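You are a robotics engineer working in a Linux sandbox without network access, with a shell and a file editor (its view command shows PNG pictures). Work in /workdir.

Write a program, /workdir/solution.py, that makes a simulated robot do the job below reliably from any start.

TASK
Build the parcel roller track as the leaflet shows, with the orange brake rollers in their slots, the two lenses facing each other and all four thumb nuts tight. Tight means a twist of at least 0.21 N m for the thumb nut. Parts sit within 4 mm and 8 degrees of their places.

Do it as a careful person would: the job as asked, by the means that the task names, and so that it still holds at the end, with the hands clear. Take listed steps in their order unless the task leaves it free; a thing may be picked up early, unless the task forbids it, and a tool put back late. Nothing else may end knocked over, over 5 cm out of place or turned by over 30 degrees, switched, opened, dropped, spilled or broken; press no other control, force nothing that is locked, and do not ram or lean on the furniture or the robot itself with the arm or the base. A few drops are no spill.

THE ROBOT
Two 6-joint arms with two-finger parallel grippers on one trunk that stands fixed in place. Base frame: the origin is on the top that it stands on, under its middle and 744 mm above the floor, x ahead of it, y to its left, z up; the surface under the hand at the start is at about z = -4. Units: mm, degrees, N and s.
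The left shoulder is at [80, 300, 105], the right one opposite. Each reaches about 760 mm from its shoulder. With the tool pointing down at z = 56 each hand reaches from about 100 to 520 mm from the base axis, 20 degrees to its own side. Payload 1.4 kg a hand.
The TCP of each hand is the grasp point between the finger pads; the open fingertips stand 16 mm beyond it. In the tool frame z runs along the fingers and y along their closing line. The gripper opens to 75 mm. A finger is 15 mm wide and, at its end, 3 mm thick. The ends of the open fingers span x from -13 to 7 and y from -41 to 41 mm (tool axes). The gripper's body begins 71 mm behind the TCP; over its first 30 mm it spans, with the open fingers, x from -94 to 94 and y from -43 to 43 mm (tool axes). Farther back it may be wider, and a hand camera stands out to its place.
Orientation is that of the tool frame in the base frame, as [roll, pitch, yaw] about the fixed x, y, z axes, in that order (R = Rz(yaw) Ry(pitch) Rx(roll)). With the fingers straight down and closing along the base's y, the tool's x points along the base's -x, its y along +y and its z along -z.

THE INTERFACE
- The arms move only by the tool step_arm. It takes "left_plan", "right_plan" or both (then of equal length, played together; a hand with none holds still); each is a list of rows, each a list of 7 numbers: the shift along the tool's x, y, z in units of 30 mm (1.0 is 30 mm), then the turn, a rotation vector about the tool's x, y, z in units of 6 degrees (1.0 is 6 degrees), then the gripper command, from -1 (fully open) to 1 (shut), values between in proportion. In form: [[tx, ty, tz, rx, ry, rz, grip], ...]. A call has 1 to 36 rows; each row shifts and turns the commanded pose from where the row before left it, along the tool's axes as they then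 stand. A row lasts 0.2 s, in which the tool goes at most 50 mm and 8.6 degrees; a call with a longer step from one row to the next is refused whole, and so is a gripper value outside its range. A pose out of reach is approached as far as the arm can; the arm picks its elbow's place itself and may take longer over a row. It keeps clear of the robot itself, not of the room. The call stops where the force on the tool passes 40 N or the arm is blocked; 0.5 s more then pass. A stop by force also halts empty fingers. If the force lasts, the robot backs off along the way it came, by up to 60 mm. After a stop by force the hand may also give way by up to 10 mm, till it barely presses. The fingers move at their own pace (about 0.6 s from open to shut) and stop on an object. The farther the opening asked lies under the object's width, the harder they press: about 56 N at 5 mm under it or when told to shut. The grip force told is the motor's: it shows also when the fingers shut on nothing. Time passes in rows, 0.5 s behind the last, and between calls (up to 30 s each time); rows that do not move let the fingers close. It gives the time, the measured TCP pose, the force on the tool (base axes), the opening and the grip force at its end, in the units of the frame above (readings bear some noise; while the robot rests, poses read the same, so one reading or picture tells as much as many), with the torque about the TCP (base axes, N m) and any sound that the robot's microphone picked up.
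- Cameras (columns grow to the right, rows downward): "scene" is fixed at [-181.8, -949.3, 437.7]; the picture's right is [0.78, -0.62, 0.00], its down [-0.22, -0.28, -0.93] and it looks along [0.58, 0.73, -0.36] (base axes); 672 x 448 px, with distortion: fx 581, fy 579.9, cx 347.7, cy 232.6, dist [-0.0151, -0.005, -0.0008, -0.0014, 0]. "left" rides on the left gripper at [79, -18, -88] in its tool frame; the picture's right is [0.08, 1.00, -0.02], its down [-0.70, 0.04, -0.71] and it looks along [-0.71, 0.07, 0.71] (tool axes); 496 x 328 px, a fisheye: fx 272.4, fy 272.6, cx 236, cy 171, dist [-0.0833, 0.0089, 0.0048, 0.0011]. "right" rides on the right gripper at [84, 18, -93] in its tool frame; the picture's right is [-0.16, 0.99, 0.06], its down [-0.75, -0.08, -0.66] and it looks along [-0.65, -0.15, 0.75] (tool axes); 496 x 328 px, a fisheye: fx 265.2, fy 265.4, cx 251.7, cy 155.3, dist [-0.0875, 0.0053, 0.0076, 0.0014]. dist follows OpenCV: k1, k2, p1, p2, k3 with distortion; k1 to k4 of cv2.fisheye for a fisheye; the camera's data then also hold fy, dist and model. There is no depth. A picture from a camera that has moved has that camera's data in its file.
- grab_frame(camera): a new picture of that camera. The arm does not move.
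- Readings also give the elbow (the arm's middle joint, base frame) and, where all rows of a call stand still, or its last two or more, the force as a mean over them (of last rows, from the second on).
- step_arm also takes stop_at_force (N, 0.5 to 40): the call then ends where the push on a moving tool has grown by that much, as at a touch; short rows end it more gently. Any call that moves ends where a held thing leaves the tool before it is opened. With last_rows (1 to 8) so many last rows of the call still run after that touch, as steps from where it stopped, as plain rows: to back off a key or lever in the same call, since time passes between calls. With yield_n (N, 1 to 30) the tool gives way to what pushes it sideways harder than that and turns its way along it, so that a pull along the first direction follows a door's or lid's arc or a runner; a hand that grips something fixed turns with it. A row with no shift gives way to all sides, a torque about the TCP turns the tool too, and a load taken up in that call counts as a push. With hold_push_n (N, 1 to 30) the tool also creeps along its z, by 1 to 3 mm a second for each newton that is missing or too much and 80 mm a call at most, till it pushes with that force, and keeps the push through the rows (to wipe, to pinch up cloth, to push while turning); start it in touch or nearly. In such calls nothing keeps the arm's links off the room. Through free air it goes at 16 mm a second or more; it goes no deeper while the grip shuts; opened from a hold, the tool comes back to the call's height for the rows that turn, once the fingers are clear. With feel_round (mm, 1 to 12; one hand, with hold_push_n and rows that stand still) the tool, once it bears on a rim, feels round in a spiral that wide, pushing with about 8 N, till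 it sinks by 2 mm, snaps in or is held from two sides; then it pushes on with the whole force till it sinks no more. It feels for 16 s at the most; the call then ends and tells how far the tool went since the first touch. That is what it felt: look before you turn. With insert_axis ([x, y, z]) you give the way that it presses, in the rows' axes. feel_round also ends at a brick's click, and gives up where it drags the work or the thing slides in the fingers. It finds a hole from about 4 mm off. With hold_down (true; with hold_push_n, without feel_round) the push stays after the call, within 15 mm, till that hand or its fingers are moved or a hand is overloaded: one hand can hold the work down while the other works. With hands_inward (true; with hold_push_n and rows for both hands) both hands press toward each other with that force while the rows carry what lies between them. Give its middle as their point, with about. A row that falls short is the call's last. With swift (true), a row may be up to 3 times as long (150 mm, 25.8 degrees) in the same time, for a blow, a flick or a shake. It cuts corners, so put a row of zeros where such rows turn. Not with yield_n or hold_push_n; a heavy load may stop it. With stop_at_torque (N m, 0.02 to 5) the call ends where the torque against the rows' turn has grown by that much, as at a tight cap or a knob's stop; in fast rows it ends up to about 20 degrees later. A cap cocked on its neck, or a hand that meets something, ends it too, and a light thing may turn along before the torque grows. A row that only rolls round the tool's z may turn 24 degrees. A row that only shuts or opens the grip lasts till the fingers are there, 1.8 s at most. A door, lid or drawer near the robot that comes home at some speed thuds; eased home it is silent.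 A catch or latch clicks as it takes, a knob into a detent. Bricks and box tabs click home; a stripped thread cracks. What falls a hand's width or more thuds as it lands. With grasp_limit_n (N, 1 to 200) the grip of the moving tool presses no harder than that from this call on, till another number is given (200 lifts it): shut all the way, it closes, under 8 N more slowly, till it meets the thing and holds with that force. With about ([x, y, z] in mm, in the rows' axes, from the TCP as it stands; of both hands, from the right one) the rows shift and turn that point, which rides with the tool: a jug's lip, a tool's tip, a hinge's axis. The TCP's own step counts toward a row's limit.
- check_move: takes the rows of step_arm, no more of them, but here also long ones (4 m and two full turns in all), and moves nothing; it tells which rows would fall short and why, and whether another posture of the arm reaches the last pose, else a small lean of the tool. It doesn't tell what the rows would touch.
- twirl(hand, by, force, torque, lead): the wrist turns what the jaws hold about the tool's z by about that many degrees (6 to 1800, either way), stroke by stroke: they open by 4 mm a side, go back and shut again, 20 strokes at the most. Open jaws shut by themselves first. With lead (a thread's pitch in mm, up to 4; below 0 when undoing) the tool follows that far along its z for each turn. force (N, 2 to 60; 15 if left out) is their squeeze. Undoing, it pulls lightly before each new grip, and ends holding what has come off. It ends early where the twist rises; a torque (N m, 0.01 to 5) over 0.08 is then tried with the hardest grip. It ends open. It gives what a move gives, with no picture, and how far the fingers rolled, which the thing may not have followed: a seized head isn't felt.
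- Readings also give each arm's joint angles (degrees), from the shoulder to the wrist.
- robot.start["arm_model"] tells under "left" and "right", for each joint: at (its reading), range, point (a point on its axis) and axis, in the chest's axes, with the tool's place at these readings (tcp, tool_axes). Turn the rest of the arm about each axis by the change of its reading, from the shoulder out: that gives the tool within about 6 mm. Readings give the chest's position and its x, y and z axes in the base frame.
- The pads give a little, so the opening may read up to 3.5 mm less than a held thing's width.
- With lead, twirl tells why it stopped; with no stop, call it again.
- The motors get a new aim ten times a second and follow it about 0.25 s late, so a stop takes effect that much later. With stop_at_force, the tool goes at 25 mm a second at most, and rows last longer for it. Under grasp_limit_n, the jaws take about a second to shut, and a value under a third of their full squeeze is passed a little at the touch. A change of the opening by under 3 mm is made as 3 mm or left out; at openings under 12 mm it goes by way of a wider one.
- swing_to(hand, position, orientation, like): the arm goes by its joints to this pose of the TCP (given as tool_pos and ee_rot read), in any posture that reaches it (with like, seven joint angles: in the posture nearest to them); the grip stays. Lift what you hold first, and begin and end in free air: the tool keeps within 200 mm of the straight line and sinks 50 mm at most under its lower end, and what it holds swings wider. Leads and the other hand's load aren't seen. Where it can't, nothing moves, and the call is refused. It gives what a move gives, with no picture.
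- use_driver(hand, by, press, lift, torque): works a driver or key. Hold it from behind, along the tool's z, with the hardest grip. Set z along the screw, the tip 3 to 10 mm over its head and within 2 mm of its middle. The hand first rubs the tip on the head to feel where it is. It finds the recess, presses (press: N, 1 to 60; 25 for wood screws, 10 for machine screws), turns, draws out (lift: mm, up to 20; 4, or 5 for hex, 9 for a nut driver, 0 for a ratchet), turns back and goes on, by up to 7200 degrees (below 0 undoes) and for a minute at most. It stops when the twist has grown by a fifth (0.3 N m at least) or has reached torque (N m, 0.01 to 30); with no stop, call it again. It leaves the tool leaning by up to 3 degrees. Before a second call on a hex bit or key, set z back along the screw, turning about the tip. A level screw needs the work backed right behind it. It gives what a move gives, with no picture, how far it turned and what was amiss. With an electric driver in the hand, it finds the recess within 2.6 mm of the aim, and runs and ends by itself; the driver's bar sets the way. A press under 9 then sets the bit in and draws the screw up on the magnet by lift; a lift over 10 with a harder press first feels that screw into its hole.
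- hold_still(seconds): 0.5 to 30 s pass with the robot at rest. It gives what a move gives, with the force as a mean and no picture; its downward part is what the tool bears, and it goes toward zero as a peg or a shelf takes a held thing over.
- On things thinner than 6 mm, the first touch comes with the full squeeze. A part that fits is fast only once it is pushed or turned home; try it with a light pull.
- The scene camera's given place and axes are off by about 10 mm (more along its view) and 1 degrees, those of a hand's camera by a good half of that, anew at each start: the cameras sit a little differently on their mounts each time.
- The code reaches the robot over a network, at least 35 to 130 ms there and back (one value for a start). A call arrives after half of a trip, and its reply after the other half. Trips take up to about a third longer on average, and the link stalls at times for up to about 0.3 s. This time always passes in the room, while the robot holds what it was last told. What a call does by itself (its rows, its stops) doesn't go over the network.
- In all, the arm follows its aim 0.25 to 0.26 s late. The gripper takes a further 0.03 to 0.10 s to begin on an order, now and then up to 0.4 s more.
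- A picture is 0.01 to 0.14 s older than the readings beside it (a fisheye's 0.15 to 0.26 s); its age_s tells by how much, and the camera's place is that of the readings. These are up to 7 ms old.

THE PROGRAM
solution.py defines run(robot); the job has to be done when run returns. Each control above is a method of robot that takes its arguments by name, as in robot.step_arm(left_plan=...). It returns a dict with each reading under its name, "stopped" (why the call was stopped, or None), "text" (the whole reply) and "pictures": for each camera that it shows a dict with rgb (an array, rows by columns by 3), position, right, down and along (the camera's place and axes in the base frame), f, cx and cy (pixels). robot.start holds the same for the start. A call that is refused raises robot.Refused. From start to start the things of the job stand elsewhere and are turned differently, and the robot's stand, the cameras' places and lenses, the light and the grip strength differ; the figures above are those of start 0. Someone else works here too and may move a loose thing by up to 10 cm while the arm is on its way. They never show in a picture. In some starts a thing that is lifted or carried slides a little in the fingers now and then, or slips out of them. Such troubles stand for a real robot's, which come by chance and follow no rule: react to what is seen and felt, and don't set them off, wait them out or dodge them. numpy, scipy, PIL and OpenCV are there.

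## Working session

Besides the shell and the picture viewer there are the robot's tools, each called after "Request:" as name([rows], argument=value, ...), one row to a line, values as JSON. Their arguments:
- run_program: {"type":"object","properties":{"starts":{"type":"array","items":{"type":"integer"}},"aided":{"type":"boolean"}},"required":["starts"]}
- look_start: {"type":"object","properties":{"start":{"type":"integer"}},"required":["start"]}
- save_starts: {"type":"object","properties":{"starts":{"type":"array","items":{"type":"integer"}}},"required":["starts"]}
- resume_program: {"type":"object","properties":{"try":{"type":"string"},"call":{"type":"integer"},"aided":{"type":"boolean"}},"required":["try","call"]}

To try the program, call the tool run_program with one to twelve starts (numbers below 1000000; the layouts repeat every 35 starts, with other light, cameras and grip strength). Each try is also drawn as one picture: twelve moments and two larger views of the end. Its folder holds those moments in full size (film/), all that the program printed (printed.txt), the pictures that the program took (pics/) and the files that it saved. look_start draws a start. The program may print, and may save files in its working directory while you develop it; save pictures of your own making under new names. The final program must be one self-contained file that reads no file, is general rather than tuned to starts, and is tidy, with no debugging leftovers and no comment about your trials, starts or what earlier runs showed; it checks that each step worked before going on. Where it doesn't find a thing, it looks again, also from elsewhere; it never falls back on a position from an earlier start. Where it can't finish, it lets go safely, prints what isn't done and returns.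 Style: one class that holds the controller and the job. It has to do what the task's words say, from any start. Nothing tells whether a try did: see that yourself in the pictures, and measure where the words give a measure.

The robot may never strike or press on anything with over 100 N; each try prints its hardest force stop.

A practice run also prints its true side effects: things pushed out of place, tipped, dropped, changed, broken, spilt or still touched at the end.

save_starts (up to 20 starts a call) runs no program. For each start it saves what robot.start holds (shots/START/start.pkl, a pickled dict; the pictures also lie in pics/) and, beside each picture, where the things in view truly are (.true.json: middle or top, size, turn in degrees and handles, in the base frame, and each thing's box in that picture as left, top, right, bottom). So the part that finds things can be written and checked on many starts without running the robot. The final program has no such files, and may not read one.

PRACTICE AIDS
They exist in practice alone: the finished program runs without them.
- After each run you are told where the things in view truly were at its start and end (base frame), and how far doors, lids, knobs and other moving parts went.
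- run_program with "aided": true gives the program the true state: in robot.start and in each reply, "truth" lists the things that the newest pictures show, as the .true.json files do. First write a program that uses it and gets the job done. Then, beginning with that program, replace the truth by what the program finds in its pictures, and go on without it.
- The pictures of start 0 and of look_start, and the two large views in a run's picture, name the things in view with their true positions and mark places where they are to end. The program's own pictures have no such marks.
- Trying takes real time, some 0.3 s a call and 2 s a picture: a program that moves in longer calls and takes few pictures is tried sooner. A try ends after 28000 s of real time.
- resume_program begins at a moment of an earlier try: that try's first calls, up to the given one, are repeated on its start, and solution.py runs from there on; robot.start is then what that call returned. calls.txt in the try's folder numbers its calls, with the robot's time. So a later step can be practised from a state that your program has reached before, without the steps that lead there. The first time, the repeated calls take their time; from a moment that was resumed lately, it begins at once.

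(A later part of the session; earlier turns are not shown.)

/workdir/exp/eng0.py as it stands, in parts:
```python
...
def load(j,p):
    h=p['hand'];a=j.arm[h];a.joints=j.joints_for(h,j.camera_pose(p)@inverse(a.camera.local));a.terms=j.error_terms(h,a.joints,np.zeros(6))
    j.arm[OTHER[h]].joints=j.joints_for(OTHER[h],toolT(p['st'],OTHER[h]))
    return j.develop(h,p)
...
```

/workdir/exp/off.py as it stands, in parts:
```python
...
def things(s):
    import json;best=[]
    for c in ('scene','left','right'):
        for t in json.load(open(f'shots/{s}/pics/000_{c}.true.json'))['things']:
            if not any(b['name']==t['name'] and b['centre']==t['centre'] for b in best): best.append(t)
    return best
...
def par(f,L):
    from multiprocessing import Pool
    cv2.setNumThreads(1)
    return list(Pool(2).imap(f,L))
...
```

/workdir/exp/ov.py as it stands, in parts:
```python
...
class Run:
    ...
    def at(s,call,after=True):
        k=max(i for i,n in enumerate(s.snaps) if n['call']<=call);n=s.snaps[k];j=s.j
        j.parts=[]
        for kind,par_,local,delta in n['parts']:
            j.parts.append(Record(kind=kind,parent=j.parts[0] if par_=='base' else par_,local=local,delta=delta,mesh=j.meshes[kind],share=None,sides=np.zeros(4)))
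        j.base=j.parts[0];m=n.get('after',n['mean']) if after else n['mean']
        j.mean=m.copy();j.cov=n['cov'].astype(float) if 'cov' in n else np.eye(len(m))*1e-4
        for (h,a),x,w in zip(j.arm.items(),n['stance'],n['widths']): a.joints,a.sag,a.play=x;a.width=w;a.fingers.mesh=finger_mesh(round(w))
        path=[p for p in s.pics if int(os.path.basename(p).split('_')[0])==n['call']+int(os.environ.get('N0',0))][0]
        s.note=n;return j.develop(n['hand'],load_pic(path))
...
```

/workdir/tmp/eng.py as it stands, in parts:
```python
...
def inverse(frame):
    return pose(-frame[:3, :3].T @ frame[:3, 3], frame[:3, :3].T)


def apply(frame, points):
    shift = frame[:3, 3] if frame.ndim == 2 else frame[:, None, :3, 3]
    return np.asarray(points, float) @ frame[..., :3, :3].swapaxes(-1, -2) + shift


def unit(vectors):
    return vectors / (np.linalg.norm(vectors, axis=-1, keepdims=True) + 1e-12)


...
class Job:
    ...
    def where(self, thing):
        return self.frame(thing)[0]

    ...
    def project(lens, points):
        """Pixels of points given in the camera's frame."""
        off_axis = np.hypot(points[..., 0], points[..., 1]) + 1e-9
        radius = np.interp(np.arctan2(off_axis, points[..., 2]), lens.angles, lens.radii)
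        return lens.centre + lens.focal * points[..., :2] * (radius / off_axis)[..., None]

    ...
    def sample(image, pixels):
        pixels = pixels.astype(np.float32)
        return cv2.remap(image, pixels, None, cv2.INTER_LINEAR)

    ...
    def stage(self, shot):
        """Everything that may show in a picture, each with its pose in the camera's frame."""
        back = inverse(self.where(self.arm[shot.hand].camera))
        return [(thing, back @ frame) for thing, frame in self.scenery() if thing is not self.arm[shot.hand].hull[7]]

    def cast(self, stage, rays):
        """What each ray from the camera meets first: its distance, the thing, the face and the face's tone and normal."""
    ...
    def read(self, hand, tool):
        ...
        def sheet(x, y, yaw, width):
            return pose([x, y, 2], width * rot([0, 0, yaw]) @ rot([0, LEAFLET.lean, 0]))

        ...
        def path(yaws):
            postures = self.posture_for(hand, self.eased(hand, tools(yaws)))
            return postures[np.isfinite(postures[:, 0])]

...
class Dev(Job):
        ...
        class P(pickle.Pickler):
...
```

View /workdir/tmp/a.png

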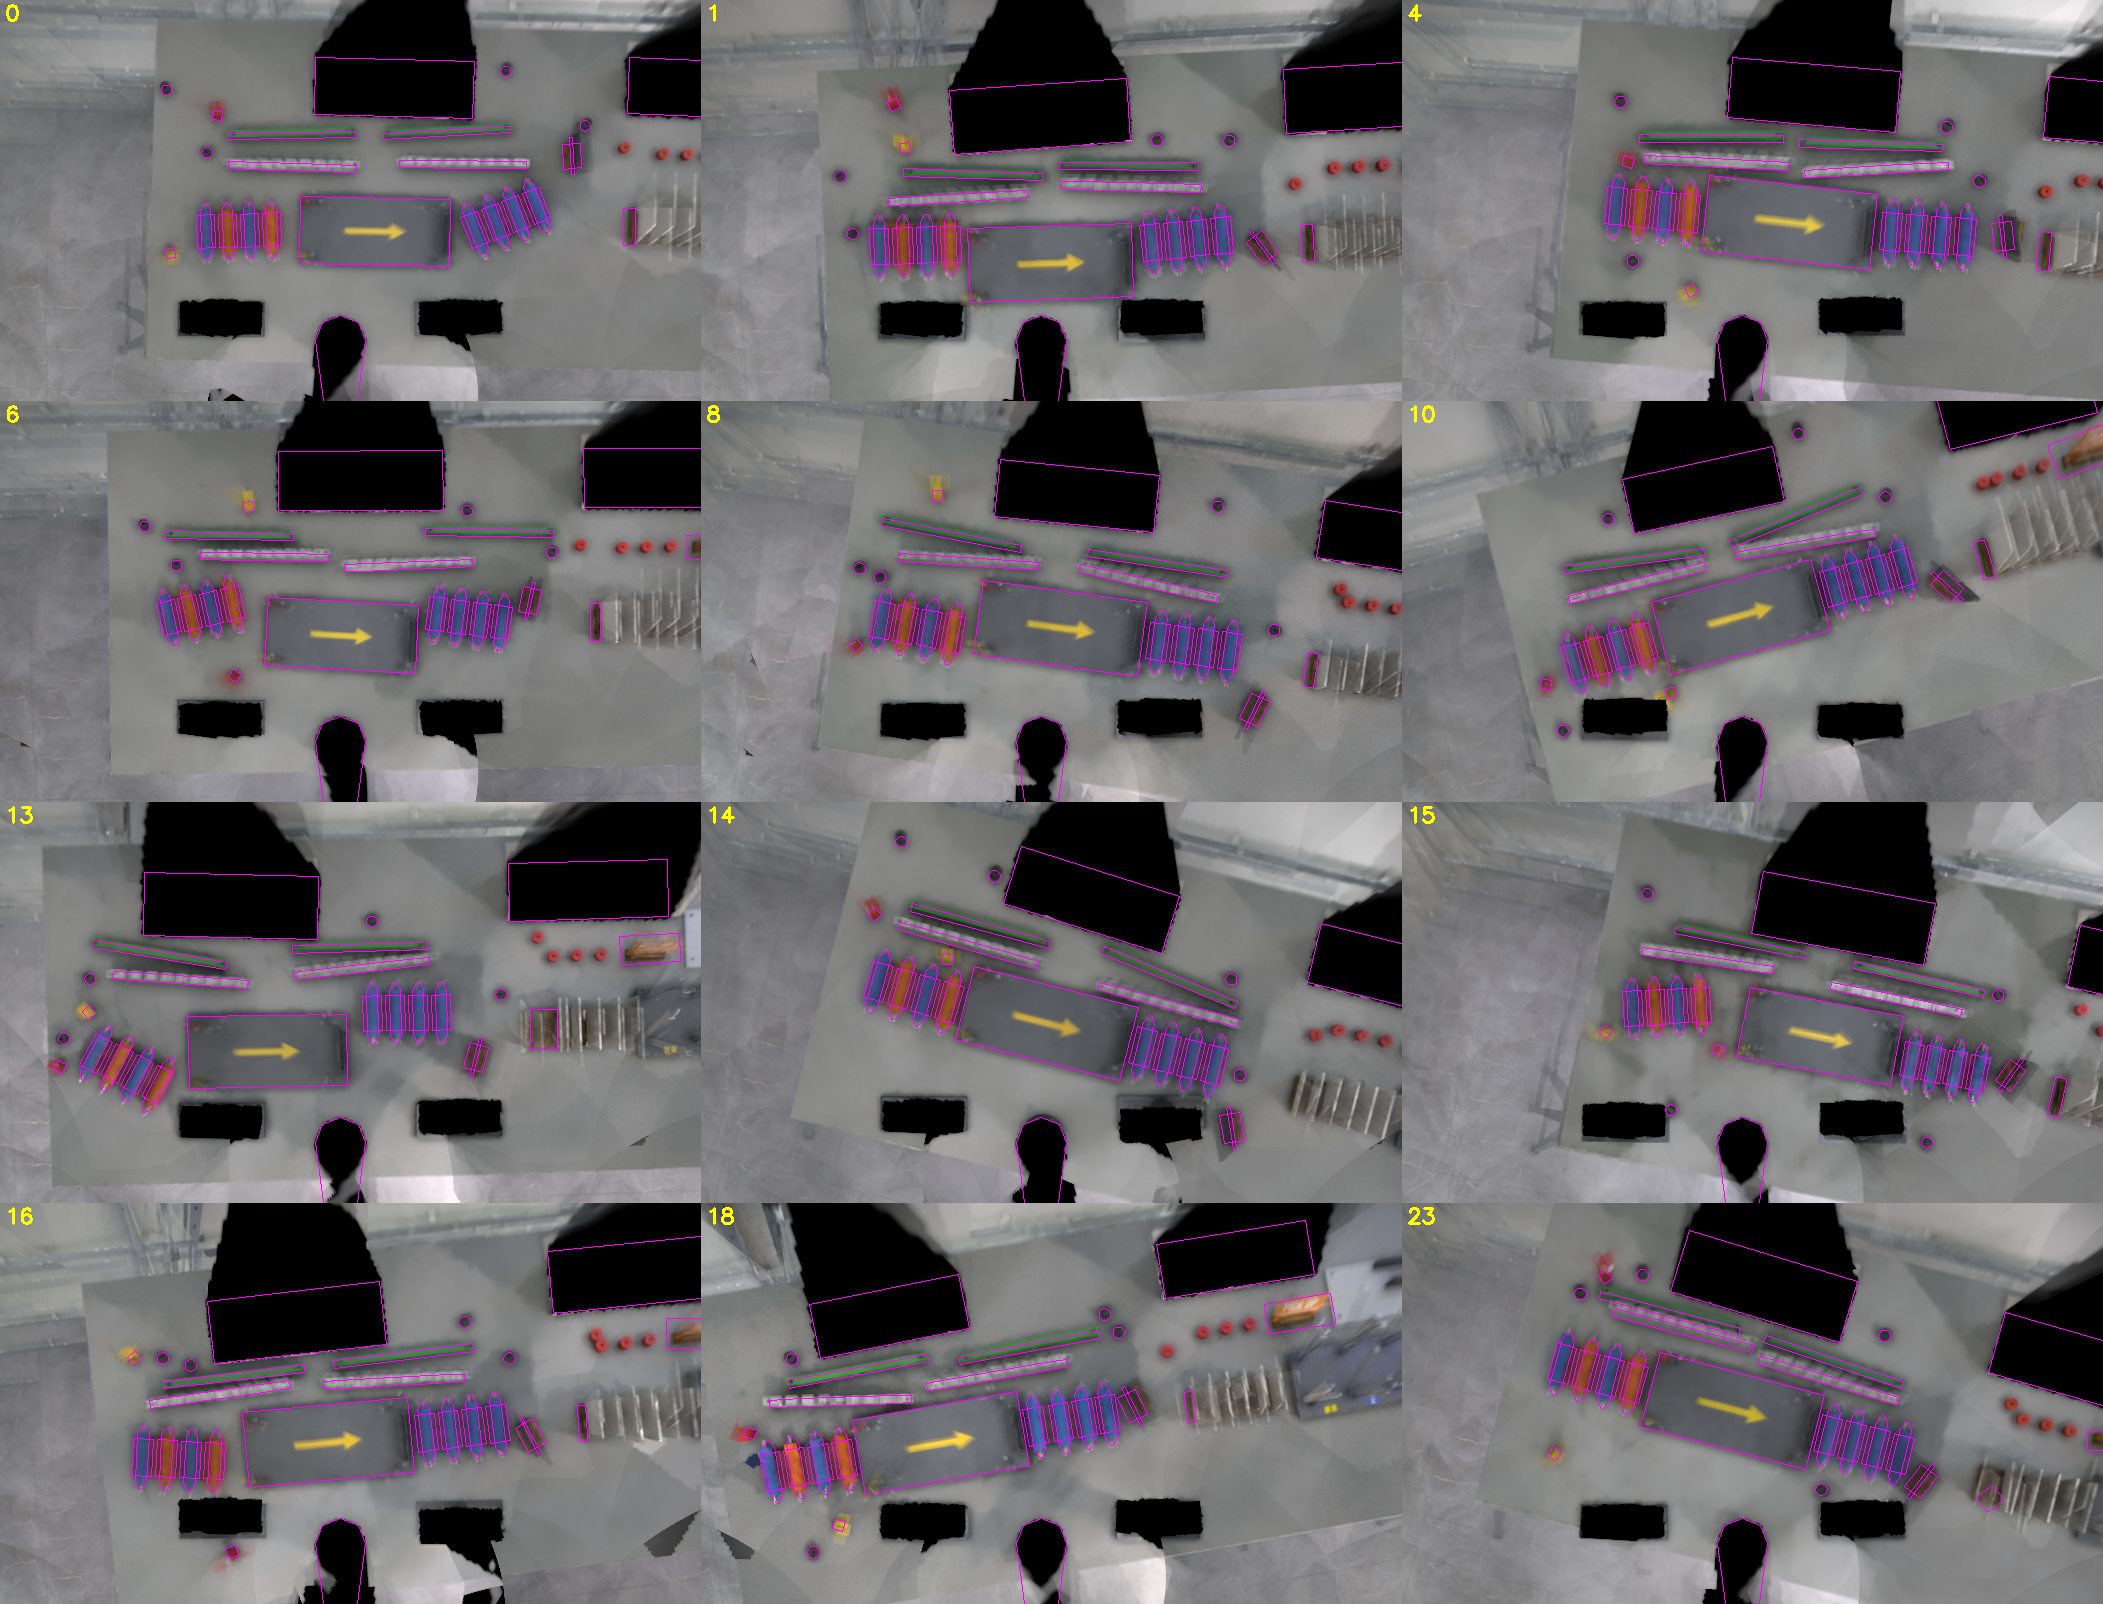

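```bash
cd /workdir; python3 - <<'E'
s=open('exp/ov.py').read()
s=s.replace("path=[p for p in s.pics if int(os.path.basename(p).split('_')[0])==n['call']+int(os.environ.get('N0',0))][0]","path=s.pics[k-len(s.snaps)];assert n['hand'] in path")
open('exp/ov.py','w').write(s)
E
grep -n "furnish" src/40_survey.py | head; rm tmp/a.png; OMP_NUM_THREADS=1 python3 exp/ov.py 022_start1 2 1.3 539 551 554 359
```

```text
173:        self.furnish(np.vstack([corners, corners * (1, 1, 0)]))
176:    def furnish(self, corners, tone="arm"):
182:        self.furnish(np.vstack([can(60, (0, 120), sides=8), box((-250, -30), (-30, 30), [500])]))
202:                self.furnish(apply(frame, self.size * box((-x, x), (-y, y), (0, z))), "wood")
208:                self.furnish(apply(along, box(*zip(patch.min(0) - (22, 100, 15), patch.max(0) + (22, 0, 110)))), "wood")
```

View /workdir/tmp/a.png

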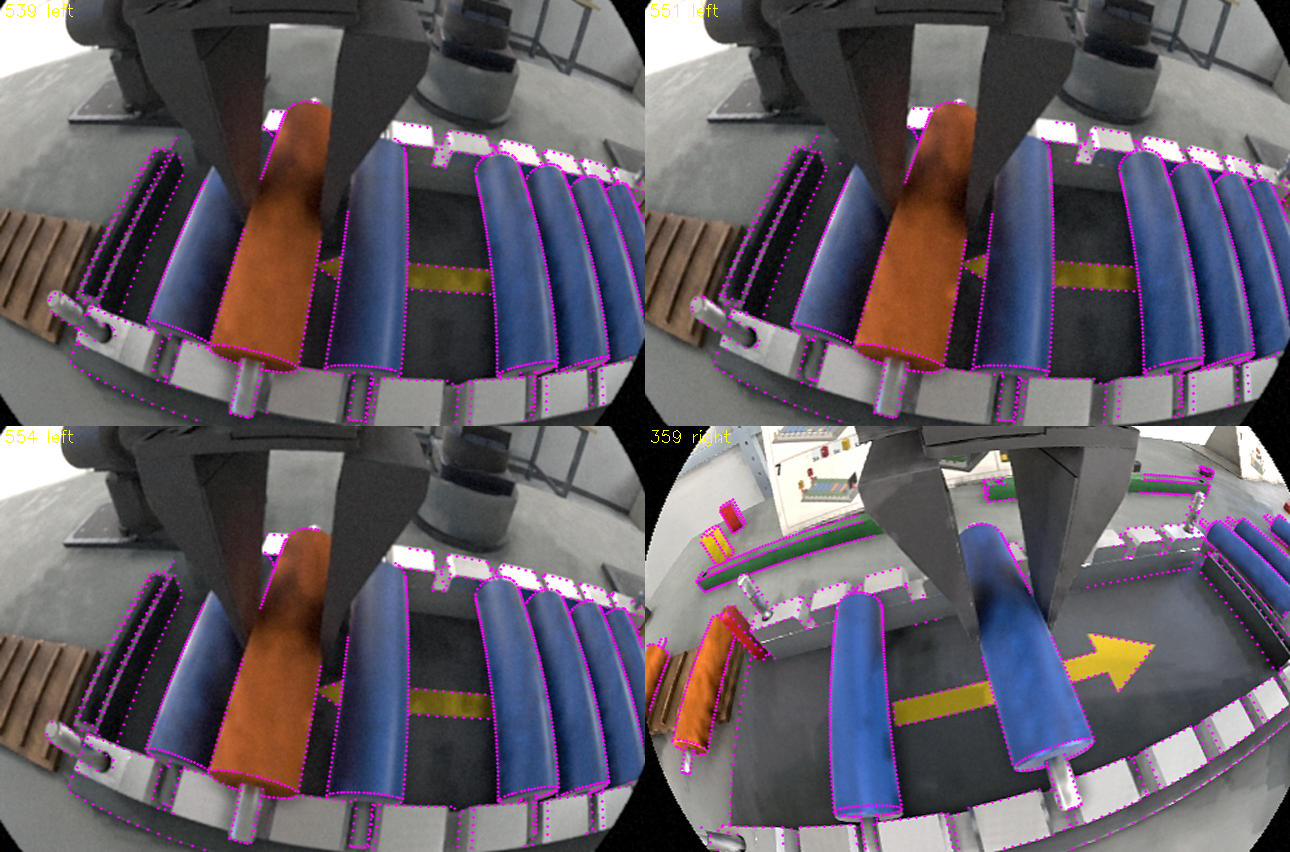

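```bash
cd /workdir; grep -n -E "==|TROUBLE" runs/022_start4/say.txt | sed -e 's/  */ /g' | cut -c1-130 | head -60
```

```text
17:118 == rail right 1.92 [ 0. 0. -1.] [-0. 0. 22.04] [ 424.18 -335.14] to [ 0. 69.] True t 242.7
29:152 == rail left 3.65 [ 0.31 0. -0.95] [-1.24 0. 21.83] [442.53 65.4 ] to [ 0. -69.] True t 310.4
40:185 == roller right 1.94 [ 0. 0. -1.] [-0. 0. 10.] [ 269.87 -371.64] to [-54. 0.] True t 371.0
51:216 == roller left 2.01 [ 0. 0. -1.] [-0. 0. 10.] [331.55 317.39] to [-126. 0.] True t 429.3
62:242 == roller right 2.05 [ 0. 0. -1.] [-0. 0. 10.] [ 260.8 -494.71] to [54. 0.] True t 477.6
73:274 == roller right 2.06 [ 0. 0. -1.] [-0. 0. 10.] [ 256.35 -555.85] to [126. 0.] True t 534.5
84:304 == roller right 5.28 [ 0. 0. -1.] [-0. 0. 10.] [ 264.86 -432.72] to [-18. 0.] True t 586.0
96:332 == roller left 6.22 [ 0. 0. -1.] [-0. 0. 10.] [321.35 195.9 ] to [-90. 0.] True t 630.5
107:358 == brake right 8.57 [-0.21 0. -0.98] [2.08 0. 9.78] [316.1 134.41] to [90. 0.] True t 675.9
118:395 == brake left 9.03 [ 0.31 0. -0.95] [-3.09 0. 9.51] [326.95 258.22] to [18. 0.] True t 748.8
129:424 == bar right 3.96 [ 0.1 0. -0.99] [-0.94 0. 20.65] [ 486.45 -323.55] to [ 0. 69.] True t 799.6
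141:463 == bar left 4.45 [ 0.41 0. -0.91] [-3.66 0. 19.93] [503.53 78.09] to [ 0. -69.] True t 874.3
145:472 TROUBLE the bar isn't where it should be
146:483 == bar left 4.46 [ 0.41 0. -0.91] [-3.66 0. 19.93] [504.41 77.6 ] to [ 0. -69.] True t 910.2
150:490 TROUBLE the bar isn't where it should be
151:501 == bar left 4.46 [ 0.41 0. -0.91] [-3.66 0. 19.93] [503.84 79.46] to [ 0. -69.] True t 939.1
155:508 TROUBLE the bar isn't where it should be
156:519 == bar left 4.48 [ 0.41 0. -0.91] [-3.66 0. 19.93] [503.39 77.14] to [ 0. -69.] True t 968.2
160:526 TROUBLE the bar isn't where it should be
161:537 == bar left 4.49 [ 0.41 0. -0.91] [-3.66 0. 19.93] [504.02 80.82] to [ 0. -69.] True t 997.8
165:544 TROUBLE the bar isn't where it should be
166:555 == bar left 4.5 [ 0.41 0. -0.91] [-3.66 0. 19.92] [503.56 79.61] to [ 0. -69.] True t 1027.0
170:562 TROUBLE the bar isn't where it should be
171:573 == bar left 4.51 [ 0.41 0. -0.91] [-3.66 0. 19.92] [503.74 80.11] to [ 0. -69.] True t 1055.8
175:580 TROUBLE the bar isn't where it should be
176:591 == bar left 4.51 [ 0.31 0. -0.95] [-2.78 0. 20.26] [503.45 78.5 ] to [ 0. -69.] True t 1085.5
178:600 TROUBLE the fingers don't get round the bar
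179:602 == bar left 4.49 [ 0.31 0. -0.95] [-2.78 0. 20.26] [503.35 78.57] to [ 0. -69.] True t 1108.8
190:629 == nut left 1.91 [ 0. 0. -1.] [-0. 0. 22.7] [195.2 275.73] to [-156. -69.] True t 1151.0
201:654 == strokes left [-0.1 0. -0.99] [-195. -435.]
227:747 == nut right 2.62 [ 0.31 0. -0.95] [-3.4 0. 22.16] [ 534.34 -513.32] to [156. 69.] True t 1443.6
242:784 == strokes right [-0.1 0. -0.99] [-140. -385.]
271:873 == nut right 2.23 [ 0. 0. -1.] [-0. 0. 22.7] [ 398.29 -594.6 ] to [156. -69.] True t 1732.8
298:939 == strokes right [-0.1 0. -0.99] [-120. -390.]
322:1031 == nut left 2.98 [ 0.41 0. -0.91] [-4.47 0. 21.75] [594.96 308.01] to [-156. 69.] True t 2072.5
325:1045 TROUBLE the fingers don't get round the nut
326:1047 == nut left 2.97 [ 0.41 0. -0.91] [-4.47 0. 21.75] [593.19 308. ] to [-156. 69.] True t 2106.8
337:1074 == strokes left [ 0.1 0. -0.99] [-190. -415.]
366:1172 == reflector left 2.03 [ 0. 0.21 -0.98] [-0. -1.46 45.15] [444.1 289.24] to [-185. 69.] True t 2397.9
413:1273 TROUBLE the reflector doesn't go in
414:1282 == reflector left 2.04 [ 0. 0.21 -0.98] [-0. -1.46 45.15] [456.47 100.14] to [-185. 69.] True t 2565.0
461:1376 TROUBLE the reflector doesn't go in
462:1385 == reflector left 2.14 [ 0. 0.21 -0.98] [-0. -1.46 45.15] [ 143.29 -175.24] to [-185. 69.] True t 2718.2
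509:1483 TROUBLE the reflector doesn't go in
```

```bash
cd /workdir; sed -n -e '141,145p;176,189p;322,325p;366,392p' runs/022_start4/say.txt | sed -e 's/  */ /g' | cut -c1-130;  rm tmp/a.png; OMP_NUM_THREADS=1 python3 exp/ov.py 022_start4 3 1.1 468 470 1043 1190 1200 1203
```

```text
463 == bar left 4.45 [ 0.41 0. -0.91] [-3.66 0. 19.93] [503.53 78.09] to [ 0. -69.] True t 874.3
470 unconfirmed bar 0.0
471 unconfirmed bar 0.0
472 unconfirmed bar 0.0
472 TROUBLE the bar isn't where it should be
591 == bar left 4.51 [ 0.31 0. -0.95] [-2.78 0. 20.26] [503.45 78.5 ] to [ 0. -69.] True t 1085.5
600 at grip 0.35 [-4.07 1.37 -4.82 0.1 0.98 -0.34]
600 TROUBLE the fingers don't get round the bar
602 == bar left 4.49 [ 0.31 0. -0.95] [-2.78 0. 20.26] [503.35 78.57] to [ 0. -69.] True t 1108.8
608 at grip 0.3 [-0.37 0.3 -1.21 0.04 0.01 -0.08]
609 width 18.7 19.15
611 held 0.43 [ 0.13 0.19 -0.49 -0.1 -0.57 -0.19]
614 hover [-1.1 -2. 68.1 -5.5 -1.5 70.7] sd [1.6 1.9] sh [0.36 0.71] [ 0.1 0.1 -1. -0.4 -0.4 -0.4] [-1.0, 1.8, -2.3]
616 near [ 2. 2.7 46.8 5.4 2.4 45.1] sd [1.6 1.9] sh [0.43 0. ] [ 0.1 0.1 -1. -0.4 -0.3 -0.3] [-1.3, 1.0, -2.6]
620 set [-0.2 0.1 41.8 0.4 0.1 38. ] sd [1.7 2. ] sh [0.42 0. ] [ 0.1 0.1 -1.1 -0.5 -0.3 -0.3] [0.0, 0.2, -1.8]
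621 in [ 0.1 -0.1 34.7 0.7 -0.2 35.8] sd [1.8 2.1] sh [0.42 0. ] [ 0.1 0.1 -1.1 -0.5 -0.3 -0.3] [0.2, -0.1, -1.1]
623 in2 [-0. -0.1 27.9 0.3 -0.1 27.8] sd [1.6 1.8] sh [0.44 0.56] [ 0. 0.2 -1.1 -0.4 -0.1 -0.2] [-1.0, 0.9, -2.2]
626 down [-0.1 0.6 0. -0.4 0.7 0.4] sd [1.7 1.8] sh [0.51 0. ] [ 0. 0.2 -1.1 -0.4 -0.1 -0.2] [0.1, 1.1, 0.0]
629 after 0.64 [ 0. 0.39 0.17 -0.12 0.03 -0.09] [0.25 0.1 ] base [11.3 11.54 0. 0. 0. 0.75]
1031 == nut left 2.98 [ 0.41 0. -0.91] [-4.47 0. 21.75] [594.96 308.01] to [-156. 69.] True t 2072.5
1036 unconfirmed nut 0.0
1045 at grip 0.75 [ 2.41 -0.81 4.33 -0.19 -0.87 -0. ]
1045 TROUBLE the fingers don't get round the nut
1172 == reflector left 2.03 [ 0. 0.21 -0.98] [-0. -1.46 45.15] [444.1 289.24] to [-185. 69.] True t 2397.9
1178 at grip 0.75 [-0.79 -0.48 -0. -0.02 0.02 -0.26]
1179 width 24.6 25.53
1181 held 0.88 [-0.35 1.23 0.4 -0.71 0.41 0.25]
1185 hover [ 0.8 -1.6 58.8 0.8 -1.6 58.6] sd [0.5 0.5] sh [0.54 0.58] [-0.5 1.5 -0. -1. 0.6 0.2] [0.1, -0.4, -0.3]
1187 near [ 0.5 0.2 36. 0.6 0.3 36. ] sd [0.5 0.5] sh [0.5 0.52] [-0.4 1.6 0. -1. 0.5 0.2] [-0.2, -0.5, -0.2]
1191 set [-0.2 -0.1 28.1 -0.2 0.1 28.6] sd [0.7 0.7] sh [0.57 0.58] [-0.4 1.5 -0. -1.1 0.4 0.1] [0.9, 0.2, -1.0]
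1192 in [-0.1 -0.2 24.3 -0. 0.2 25. ] sd [0.8 0.8] sh [0.57 0.58] [-0.4 1.5 -0. -1.1 0.4 0.1] [-1.5, 0.6, -0.6]
1193 in2 [ 1.4 0.7 13.9 1.3 0.7 13.8] sd [1.1 1.1] sh [0.57 0.58] [-0.4 1.5 -0. -1.1 0.4 0.1] [-0.6, 0.9, -0.1]
1196 down [-0.2 -0.8 3.3 -0.2 -0.8 3.1] sd [0.5 0.5] sh [0.55 0.63] [-0.3 1.6 -0. -1.2 0.3 0.1] [0.6, 0.0, 1.4]
1198 down [-0.2 -0.9 3.2 -0.2 -0.9 3. ] sd [0.5 0.5] sh [0.56 0.64] [-0.3 1.6 -0.1 -1.2 0.2 0.1] [1.4, -1.5, 3.1]
1200 down [-0.2 -0.9 3.2 -0.3 -0.9 3. ] sd [0.5 0.5] sh [0.56 0.63] [-0.3 1.6 -0.1 -1.2 0.3 0.2] [0.9, -0.1, 1.9]
1202 near [ 2.2 -0.5 36.7 2.2 -0.4 36.5] sd [0.5 0.5] sh [0.53 0.49] [-0.4 1.7 -0.1 -1.1 0.4 0.1] [-0.8, 0.7, -0.8]
1204 set [ 0.1 0.9 30. 0.1 0.2 30.3] sd [0.4 0.4] sh [0.52 0.56] [-0.4 1.7 -0.1 -1.1 0.4 0.2] [-0.4, 0.0, -1.0]
1205 in [ 0.3 0.1 25.9 0.3 -0.3 26.4] sd [0.7 0.7] sh [0.52 0.56] [-0.4 1.7 -0.1 -1.1 0.4 0.2] [0.2, -0.2, -0.3]
1206 in2 [ 0.8 0.1 13.6 0.9 0.2 13.7] sd [1.1 1.1] sh [0.52 0.56] [-0.4 1.7 -0.1 -1.1 0.4 0.2] [1.9, -0.6, 0.1]
1209 down [-0. -0.3 2.9 -0. -0.3 3. ] sd [0.5 0.5] sh [0.56 0.63] [-0.3 1.6 -0.2 -1.4 0.2 0.1] [-0.1, -0.8, 1.0]
1211 down [-0.1 -0.2 3. -0.1 -0.2 3. ] sd [0.5 0.5] sh [0.56 0.65] [-0.3 1.7 -0.2 -1.4 0.1 -0. ] [-1.2, 0.1, 0.5]
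1213 down [-0. -0.3 2.8 -0. -0.3 2.8] sd [0.5 0.5] sh [0.56 0.64] [-0.3 1.7 -0.3 -1.4 0.1 -0.1] [1.0, -1.3, 2.5]
1215 near [ 0.2 -0.1 37.8 0.2 -0.1 37.5] sd [0.5 0.5] sh [0.44 0.63] [-0.3 1.7 -0.3 -1.3 0.3 -0.1] [-0.1, -0.2, -0.4]
1217 set [ 0.9 0. 29.8 1. 0.5 29.8] sd [0.4 0.4] sh [0.52 0.6 ] [-0.3 1.7 -0.2 -1.3 0.3 0. ] [-0.9, 0.8, -1.0]
1218 in [ 0.6 -0.1 25. 0.7 0.4 25.4] sd [0.5 0.5] sh [0.52 0.6 ] [-0.3 1.7 -0.2 -1.3 0.3 0. ] [0.0, 0.7, -0.3]
1219 in2 [-0.2 -1.6 12.8 -0.2 -1.6 13. ] sd [1. 1.] sh [0.52 0.6 ] [-0.3 1.7 -0.2 -1.3 0.3 0. ] [1.3, -1.4, 0.2]
1222 down [ 0.7 -0.6 3.1 0.7 -0.6 3. ] sd [0.5 0.5] sh [0.56 0.65] [-0.2 1.6 -0.1 -1.5 0.1 0. ] [-0.5, -1.1, 1.2]
1224 down [ 0.7 -0.5 3.1 0.7 -0.5 3. ] sd [0.5 0.5] sh [0.57 0.67] [-0.2 1.5 -0.1 -1.6 0. 0. ] [0.6, 0.1, 3.5]
1226 down [ 0.7 -0.4 3.1 0.7 -0.5 3. ] sd [0.5 0.5] sh [0.58 0.66] [-0.2 1.5 -0.1 -1.5 0. 0.2] [0.4, -0.6, 3.9]
1228 near [ 1.5 0.2 36.5 1.5 0.1 36.4] sd [0.5 0.5] sh [0.47 0.6 ] [-0.3 1.7 -0.1 -1.2 0.2 0.2] [-2.2, 1.5, -0.9]
```

View /workdir/tmp/a.png

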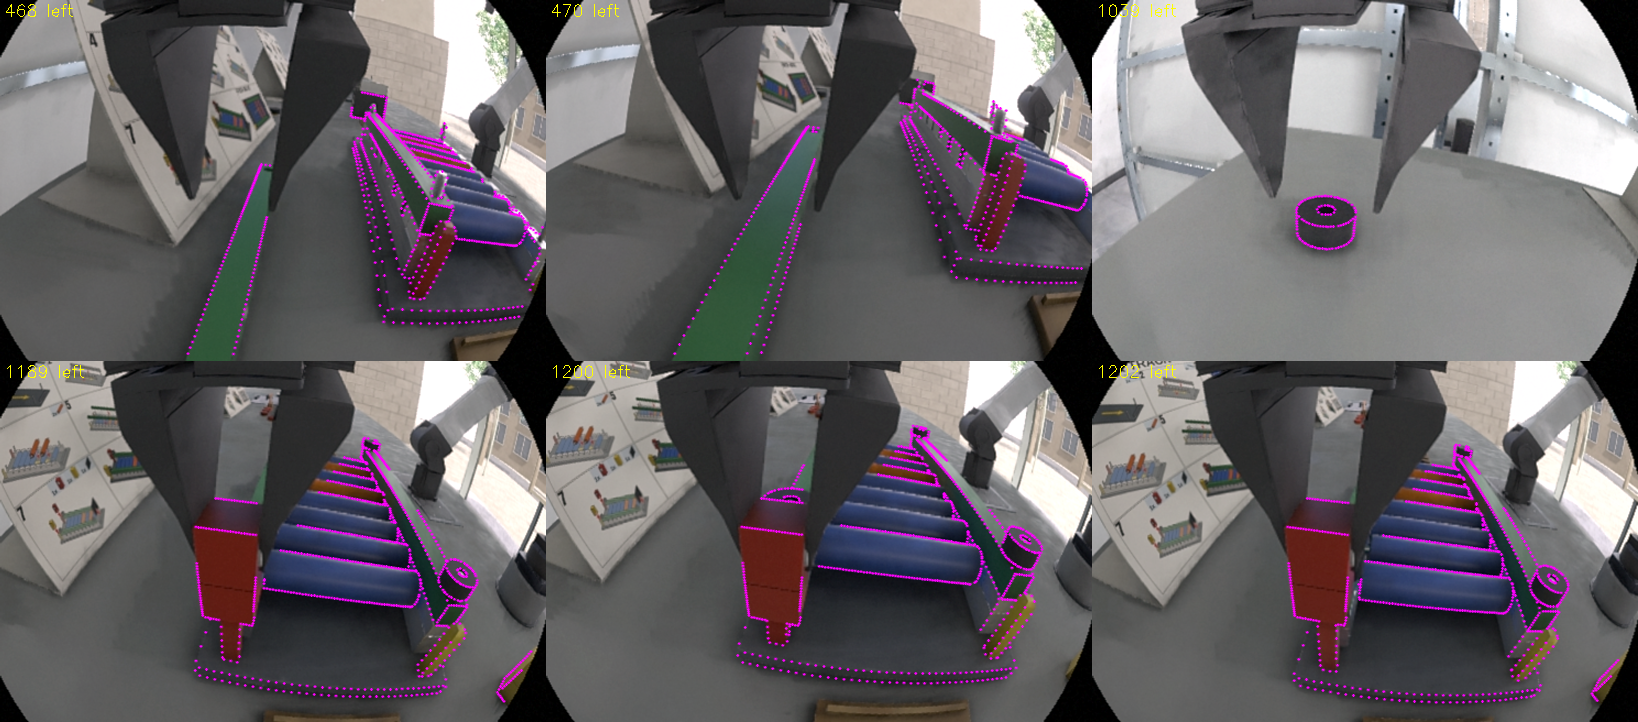

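```bash
cd /workdir; ls runs/022_start4/film; python3 - <<'E'
import json,cv2
for st in (1,4):
  seen=set()
  for c in ('scene','left','right'):
    d=json.load(open(f'shots/{st}/pics/000_{c}.true.json'))
    for t in d['things']:
        if t['name'] not in seen: seen.add(t['name']);print(st,{k:v for k,v in t.items() if k!='box'})
  print([k for k in d if k!='things'])
im=cv2.imread('runs/022_start4/film.png')[600:,:640];cv2.imwrite('tmp/a.png',cv2.resize(im,None,fx=2,fy=2,interpolation=cv2.INTER_CUBIC))
E
tail -c 1500 runs/022_start1/printed.txt
```

```text
00_0s.png
01_61s.png
02_128s.png
03_290s.png
04_449s.png
05_692s.png
06_997s.png
07_1231s.png
08_1519s.png
09_1979s.png
10_2439s.png
11_2884s.png
1 {'name': 'track base', 'centre': [210.0, -23.0, 34.0], 'size': [410.0, 185.0, 83.0], 'yaw': -88.0, 'tilt': 0, 'foot_top_z': [-7.0, 76.0]}
1 {'name': 'slotted rail', 'centre': [370.0, 209.0, 10.0], 'size': [349.0, 18.0, 35.0], 'yaw': -87.0, 'tilt': 0, 'foot_top_z': [-7.0, 27.0]}
1 {'name': 'guide bar', 'centre': [429.0, 173.0, 3.0], 'size': [349.0, 18.0, 21.0], 'yaw': -92.0, 'tilt': 0, 'foot_top_z': [-7.0, 13.0]}
1 {'name': 'roller', 'centre': [249.0, 406.0, 13.0], 'size': [29.0, 29.0, 156.0], 'yaw': -88.0, 'tilt': 90, 'foot_top_z': [-4.0, 29.0]}
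1 {'name': 'brake roller', 'centre': [255.0, 228.0, 13.0], 'size': [29.0, 29.0, 156.0], 'yaw': -88.0, 'tilt': 90, 'foot_top_z': [-4.0, 29.0]}
1 {'name': 'end stop', 'centre': [249.0, -553.0, 37.0], 'size': [8.0, 103.0, 77.0], 'yaw': 127.0, 'tilt': 0, 'foot_top_z': [-1.0, 76.0]}
1 {'name': 'light sensor', 'centre': [497.0, 343.0, 18.0], 'size': [25.0, 25.0, 51.0], 'yaw': 5.0, 'tilt': 0, 'foot_top_z': [-7.0, 44.0]}
1 {'name': 'reflector', 'centre': [604.0, 371.0, 18.0], 'size': [25.0, 25.0, 51.0], 'yaw': -157.0, 'tilt': 0, 'foot_top_z': [-7.0, 44.0]}
['time_s']
4 {'name': 'track base', 'centre': [299.0, -118.0, 42.0], 'size': [425.0, 191.0, 86.0], 'yaw': -96.0, 'tilt': 0, 'foot_top_z': [-1.0, 85.0]}
4 {'name': 'slotted rail', 'centre': [449.0, 66.0, 17.0], 'size': [362.0, 19.0, 36.0], 'yaw': -93.0, 'tilt': 0, 'foot_top_z': [-1.0, 35.0]}
4 {'name': 'guide bar', 'centre': [510.0, 77.0, 10.0], 'size': [362.0, 19.0, 21.0], 'yaw': -90.0, 'tilt': 0, 'foot_top_z': [-1.0, 20.0]}
4 {'name': 'roller', 'centre': [340.0, 318.0, 20.0], 'size': [30.0, 30.0, 162.0], 'yaw': -95.0, 'tilt': 90, 'foot_top_z': [4.0, 36.0]}
4 {'name': 'brake roller', 'centre': [323.0, 134.0, 20.0], 'size': [30.0, 30.0, 162.0], 'yaw': -95.0, 'tilt': 90, 'foot_top_z': [4.0, 36.0]}
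4 {'name': 'end stop', 'centre': [264.0, -654.0, 45.0], 'size': [9.0, 106.0, 80.0], 'yaw': 96.0, 'tilt': 0, 'foot_top_z': [5.0, 85.0]}
4 {'name': 'light sensor', 'centre': [129.0, 128.0, 26.0], 'size': [26.0, 26.0, 53.0], 'yaw': 119.0, 'tilt': 0, 'foot_top_z': [-1.0, 52.0]}
4 {'name': 'reflector', 'centre': [452.0, 288.0, 26.0], 'size': [26.0, 26.0, 53.0], 'yaw': 75.0, 'tilt': 0, 'foot_top_z': [-1.0, 52.0]}
['time_s']
Mishap: the rail isn't where it should be
Mishap: the rail doesn't go in
The track is built.
```

View /workdir/tmp/a.png

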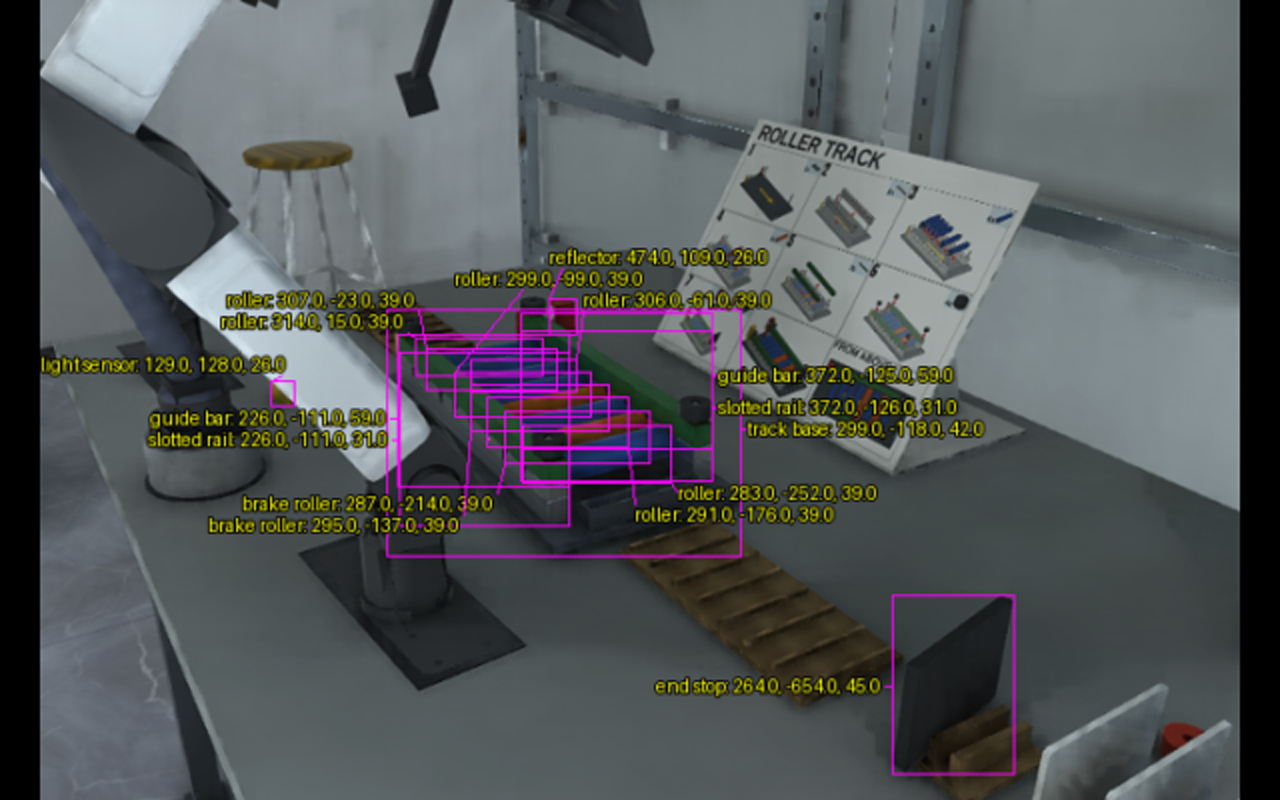

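```bash
cd /workdir; python3 -c "
exec(open('exp/off.py').read())
print([t for t in things(16) if t['name']=='track base'])"; rm tmp/a.png; OMP_NUM_THREADS=1 python3 exp/ov.py 022_start16 2 1.7 131 152 460 463
```

```text
[{'name': 'track base', 'centre': [254.0, 31.0, 41.0], 'size': [420.0, 189.0, 85.0], 'yaw': -86.0, 'tilt': 0, 'foot_top_z': [-2.0, 83.0], 'box': [200, 203, 425, 303]}]
```

View /workdir/tmp/a.png

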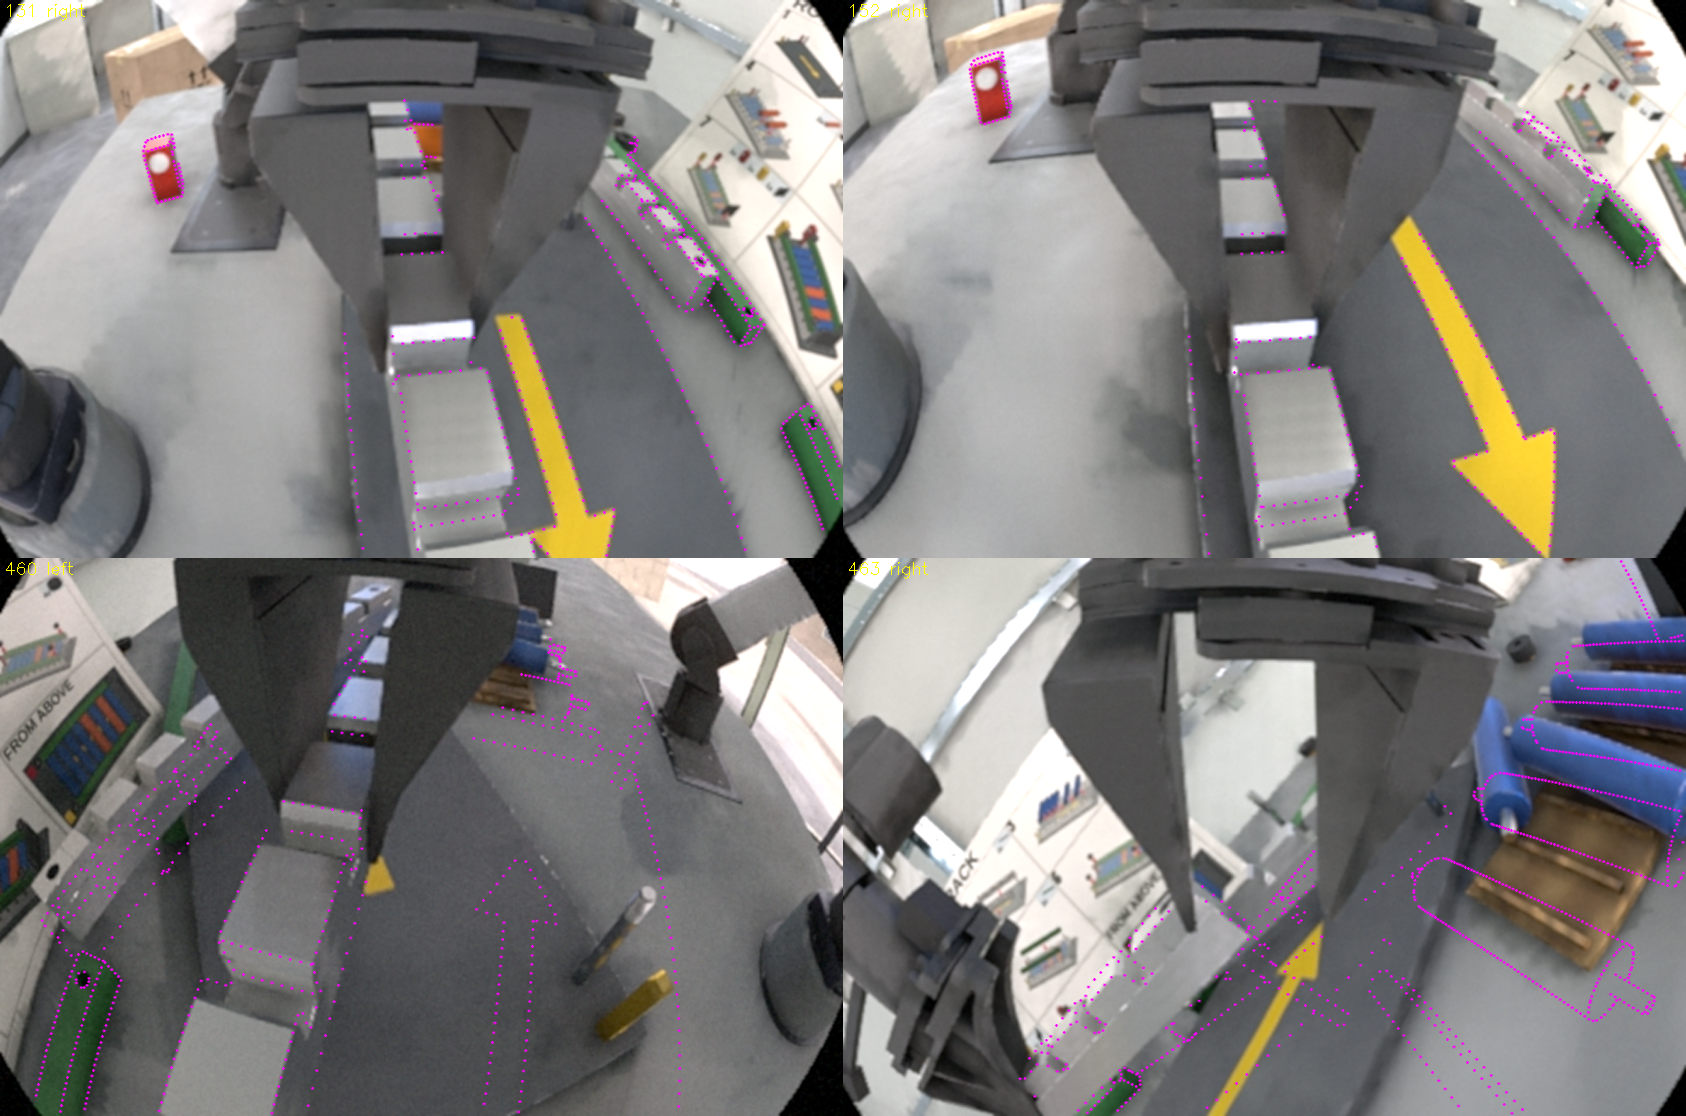

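```bash
cd /workdir; cat > exp/u1.py <<'E'
# rectify the rail's side faces and top from many pictures
exec(open('exp/ov.py').read())
def do(run):
    R=Run(run);j=R.j;out=[]
    for n in R.snaps:
        if not 300<n['call']<700 or 'after' not in n: continue
        if n['call']%2: continue
        sh=R.at(n['call']);C=inverse(j.where(j.arm[sh.hand].camera));st=j.stage(sh)
        for p in j.parts:
            if p.kind!='rail' or p.parent is not j.base: continue
            F=C@j.where(p);eye=inverse(F)[:3,3]/j.size
            for k in range(8):
                x0=(k-3.5)*36;y=9*np.sign(eye[1]);d=eye-[x0,y,28];q=abs(d[1])/np.linalg.norm(d)**2
                if abs(d[0])>0.25*abs(d[1]):continue
                xs,zs=np.meshgrid(np.arange(-14,14,.1),np.arange(40,12,-.1));P=apply(F,j.size*np.dstack([xs+x0,0*xs+y,zs]))
                Q=P[60::40,::40].reshape(-1,3)
                if (j.cast(st,unit(Q)).depth<np.linalg.norm(Q,axis=1)-1).any():continue
                px=j.project(sh.lens,P)
                if j.sample(sh.valid,px).min()<.99:continue
                out.append((q,n['call'],j.sample(sh.rgb,px)))
    out.sort(key=lambda o:-o[0]);ims=[]
    for q,c,im in out[:10]:
        im=(np.clip(im/np.percentile(im,99),0,1)*255).astype(np.uint8)[...,::-1].copy()
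        for x in range(0,280,20):
            for z in range(0,280,20): im[z,x]=(0,0,255)
        cv2.polylines(im,[np.array([(0,60),(100,60),(100,195),(180,195),(180,60),(279,60)])],False,(255,0,255),1);cv2.putText(im,f'{c} {1/q:.0f}',(2,12),0,.4,(0,255,255));ims.append(im)
    return ims
sheet(sum(par(do,['022_start1','022_start4']),[]),5)
E
OMP_NUM_THREADS=1 python3 exp/u1.py
```

```text
(no output)
```

View /workdir/tmp/a.png

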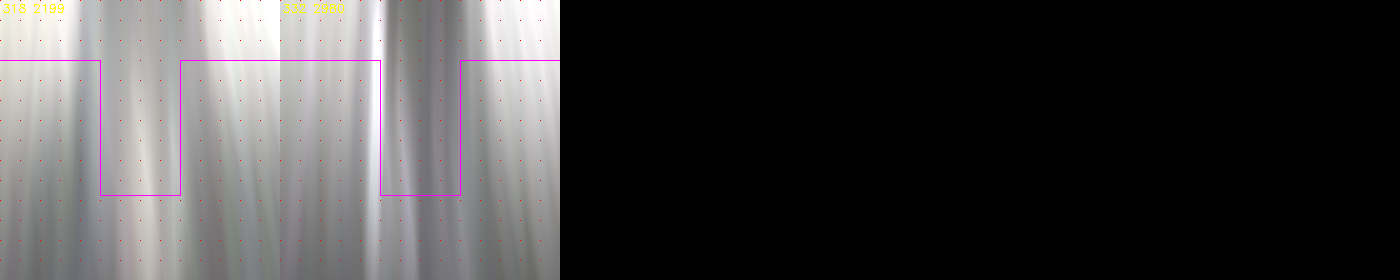

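```bash
cd /workdir; sed -i -e "s/if not 300<n\['call'\]<700 or 'after' not in n: continue/if not 85<n['call']<420 or 'after' not in n: continue/" -e "/if n\['call'\]%2: continue/d" -e "s/if p.kind!='rail' or p.parent is not j.base: continue/if p.kind!='rail': continue/" -e "s/Q=P\[60::40,::40\]/Q=P[60:200:40,::40]/" -e "s/\['022_start1','022_start4'\]/['022_start1','022_start4','022_start16']/" exp/u1.py; OMP_NUM_THREADS=1 python3 exp/u1.py
```

```text
(no output)
```

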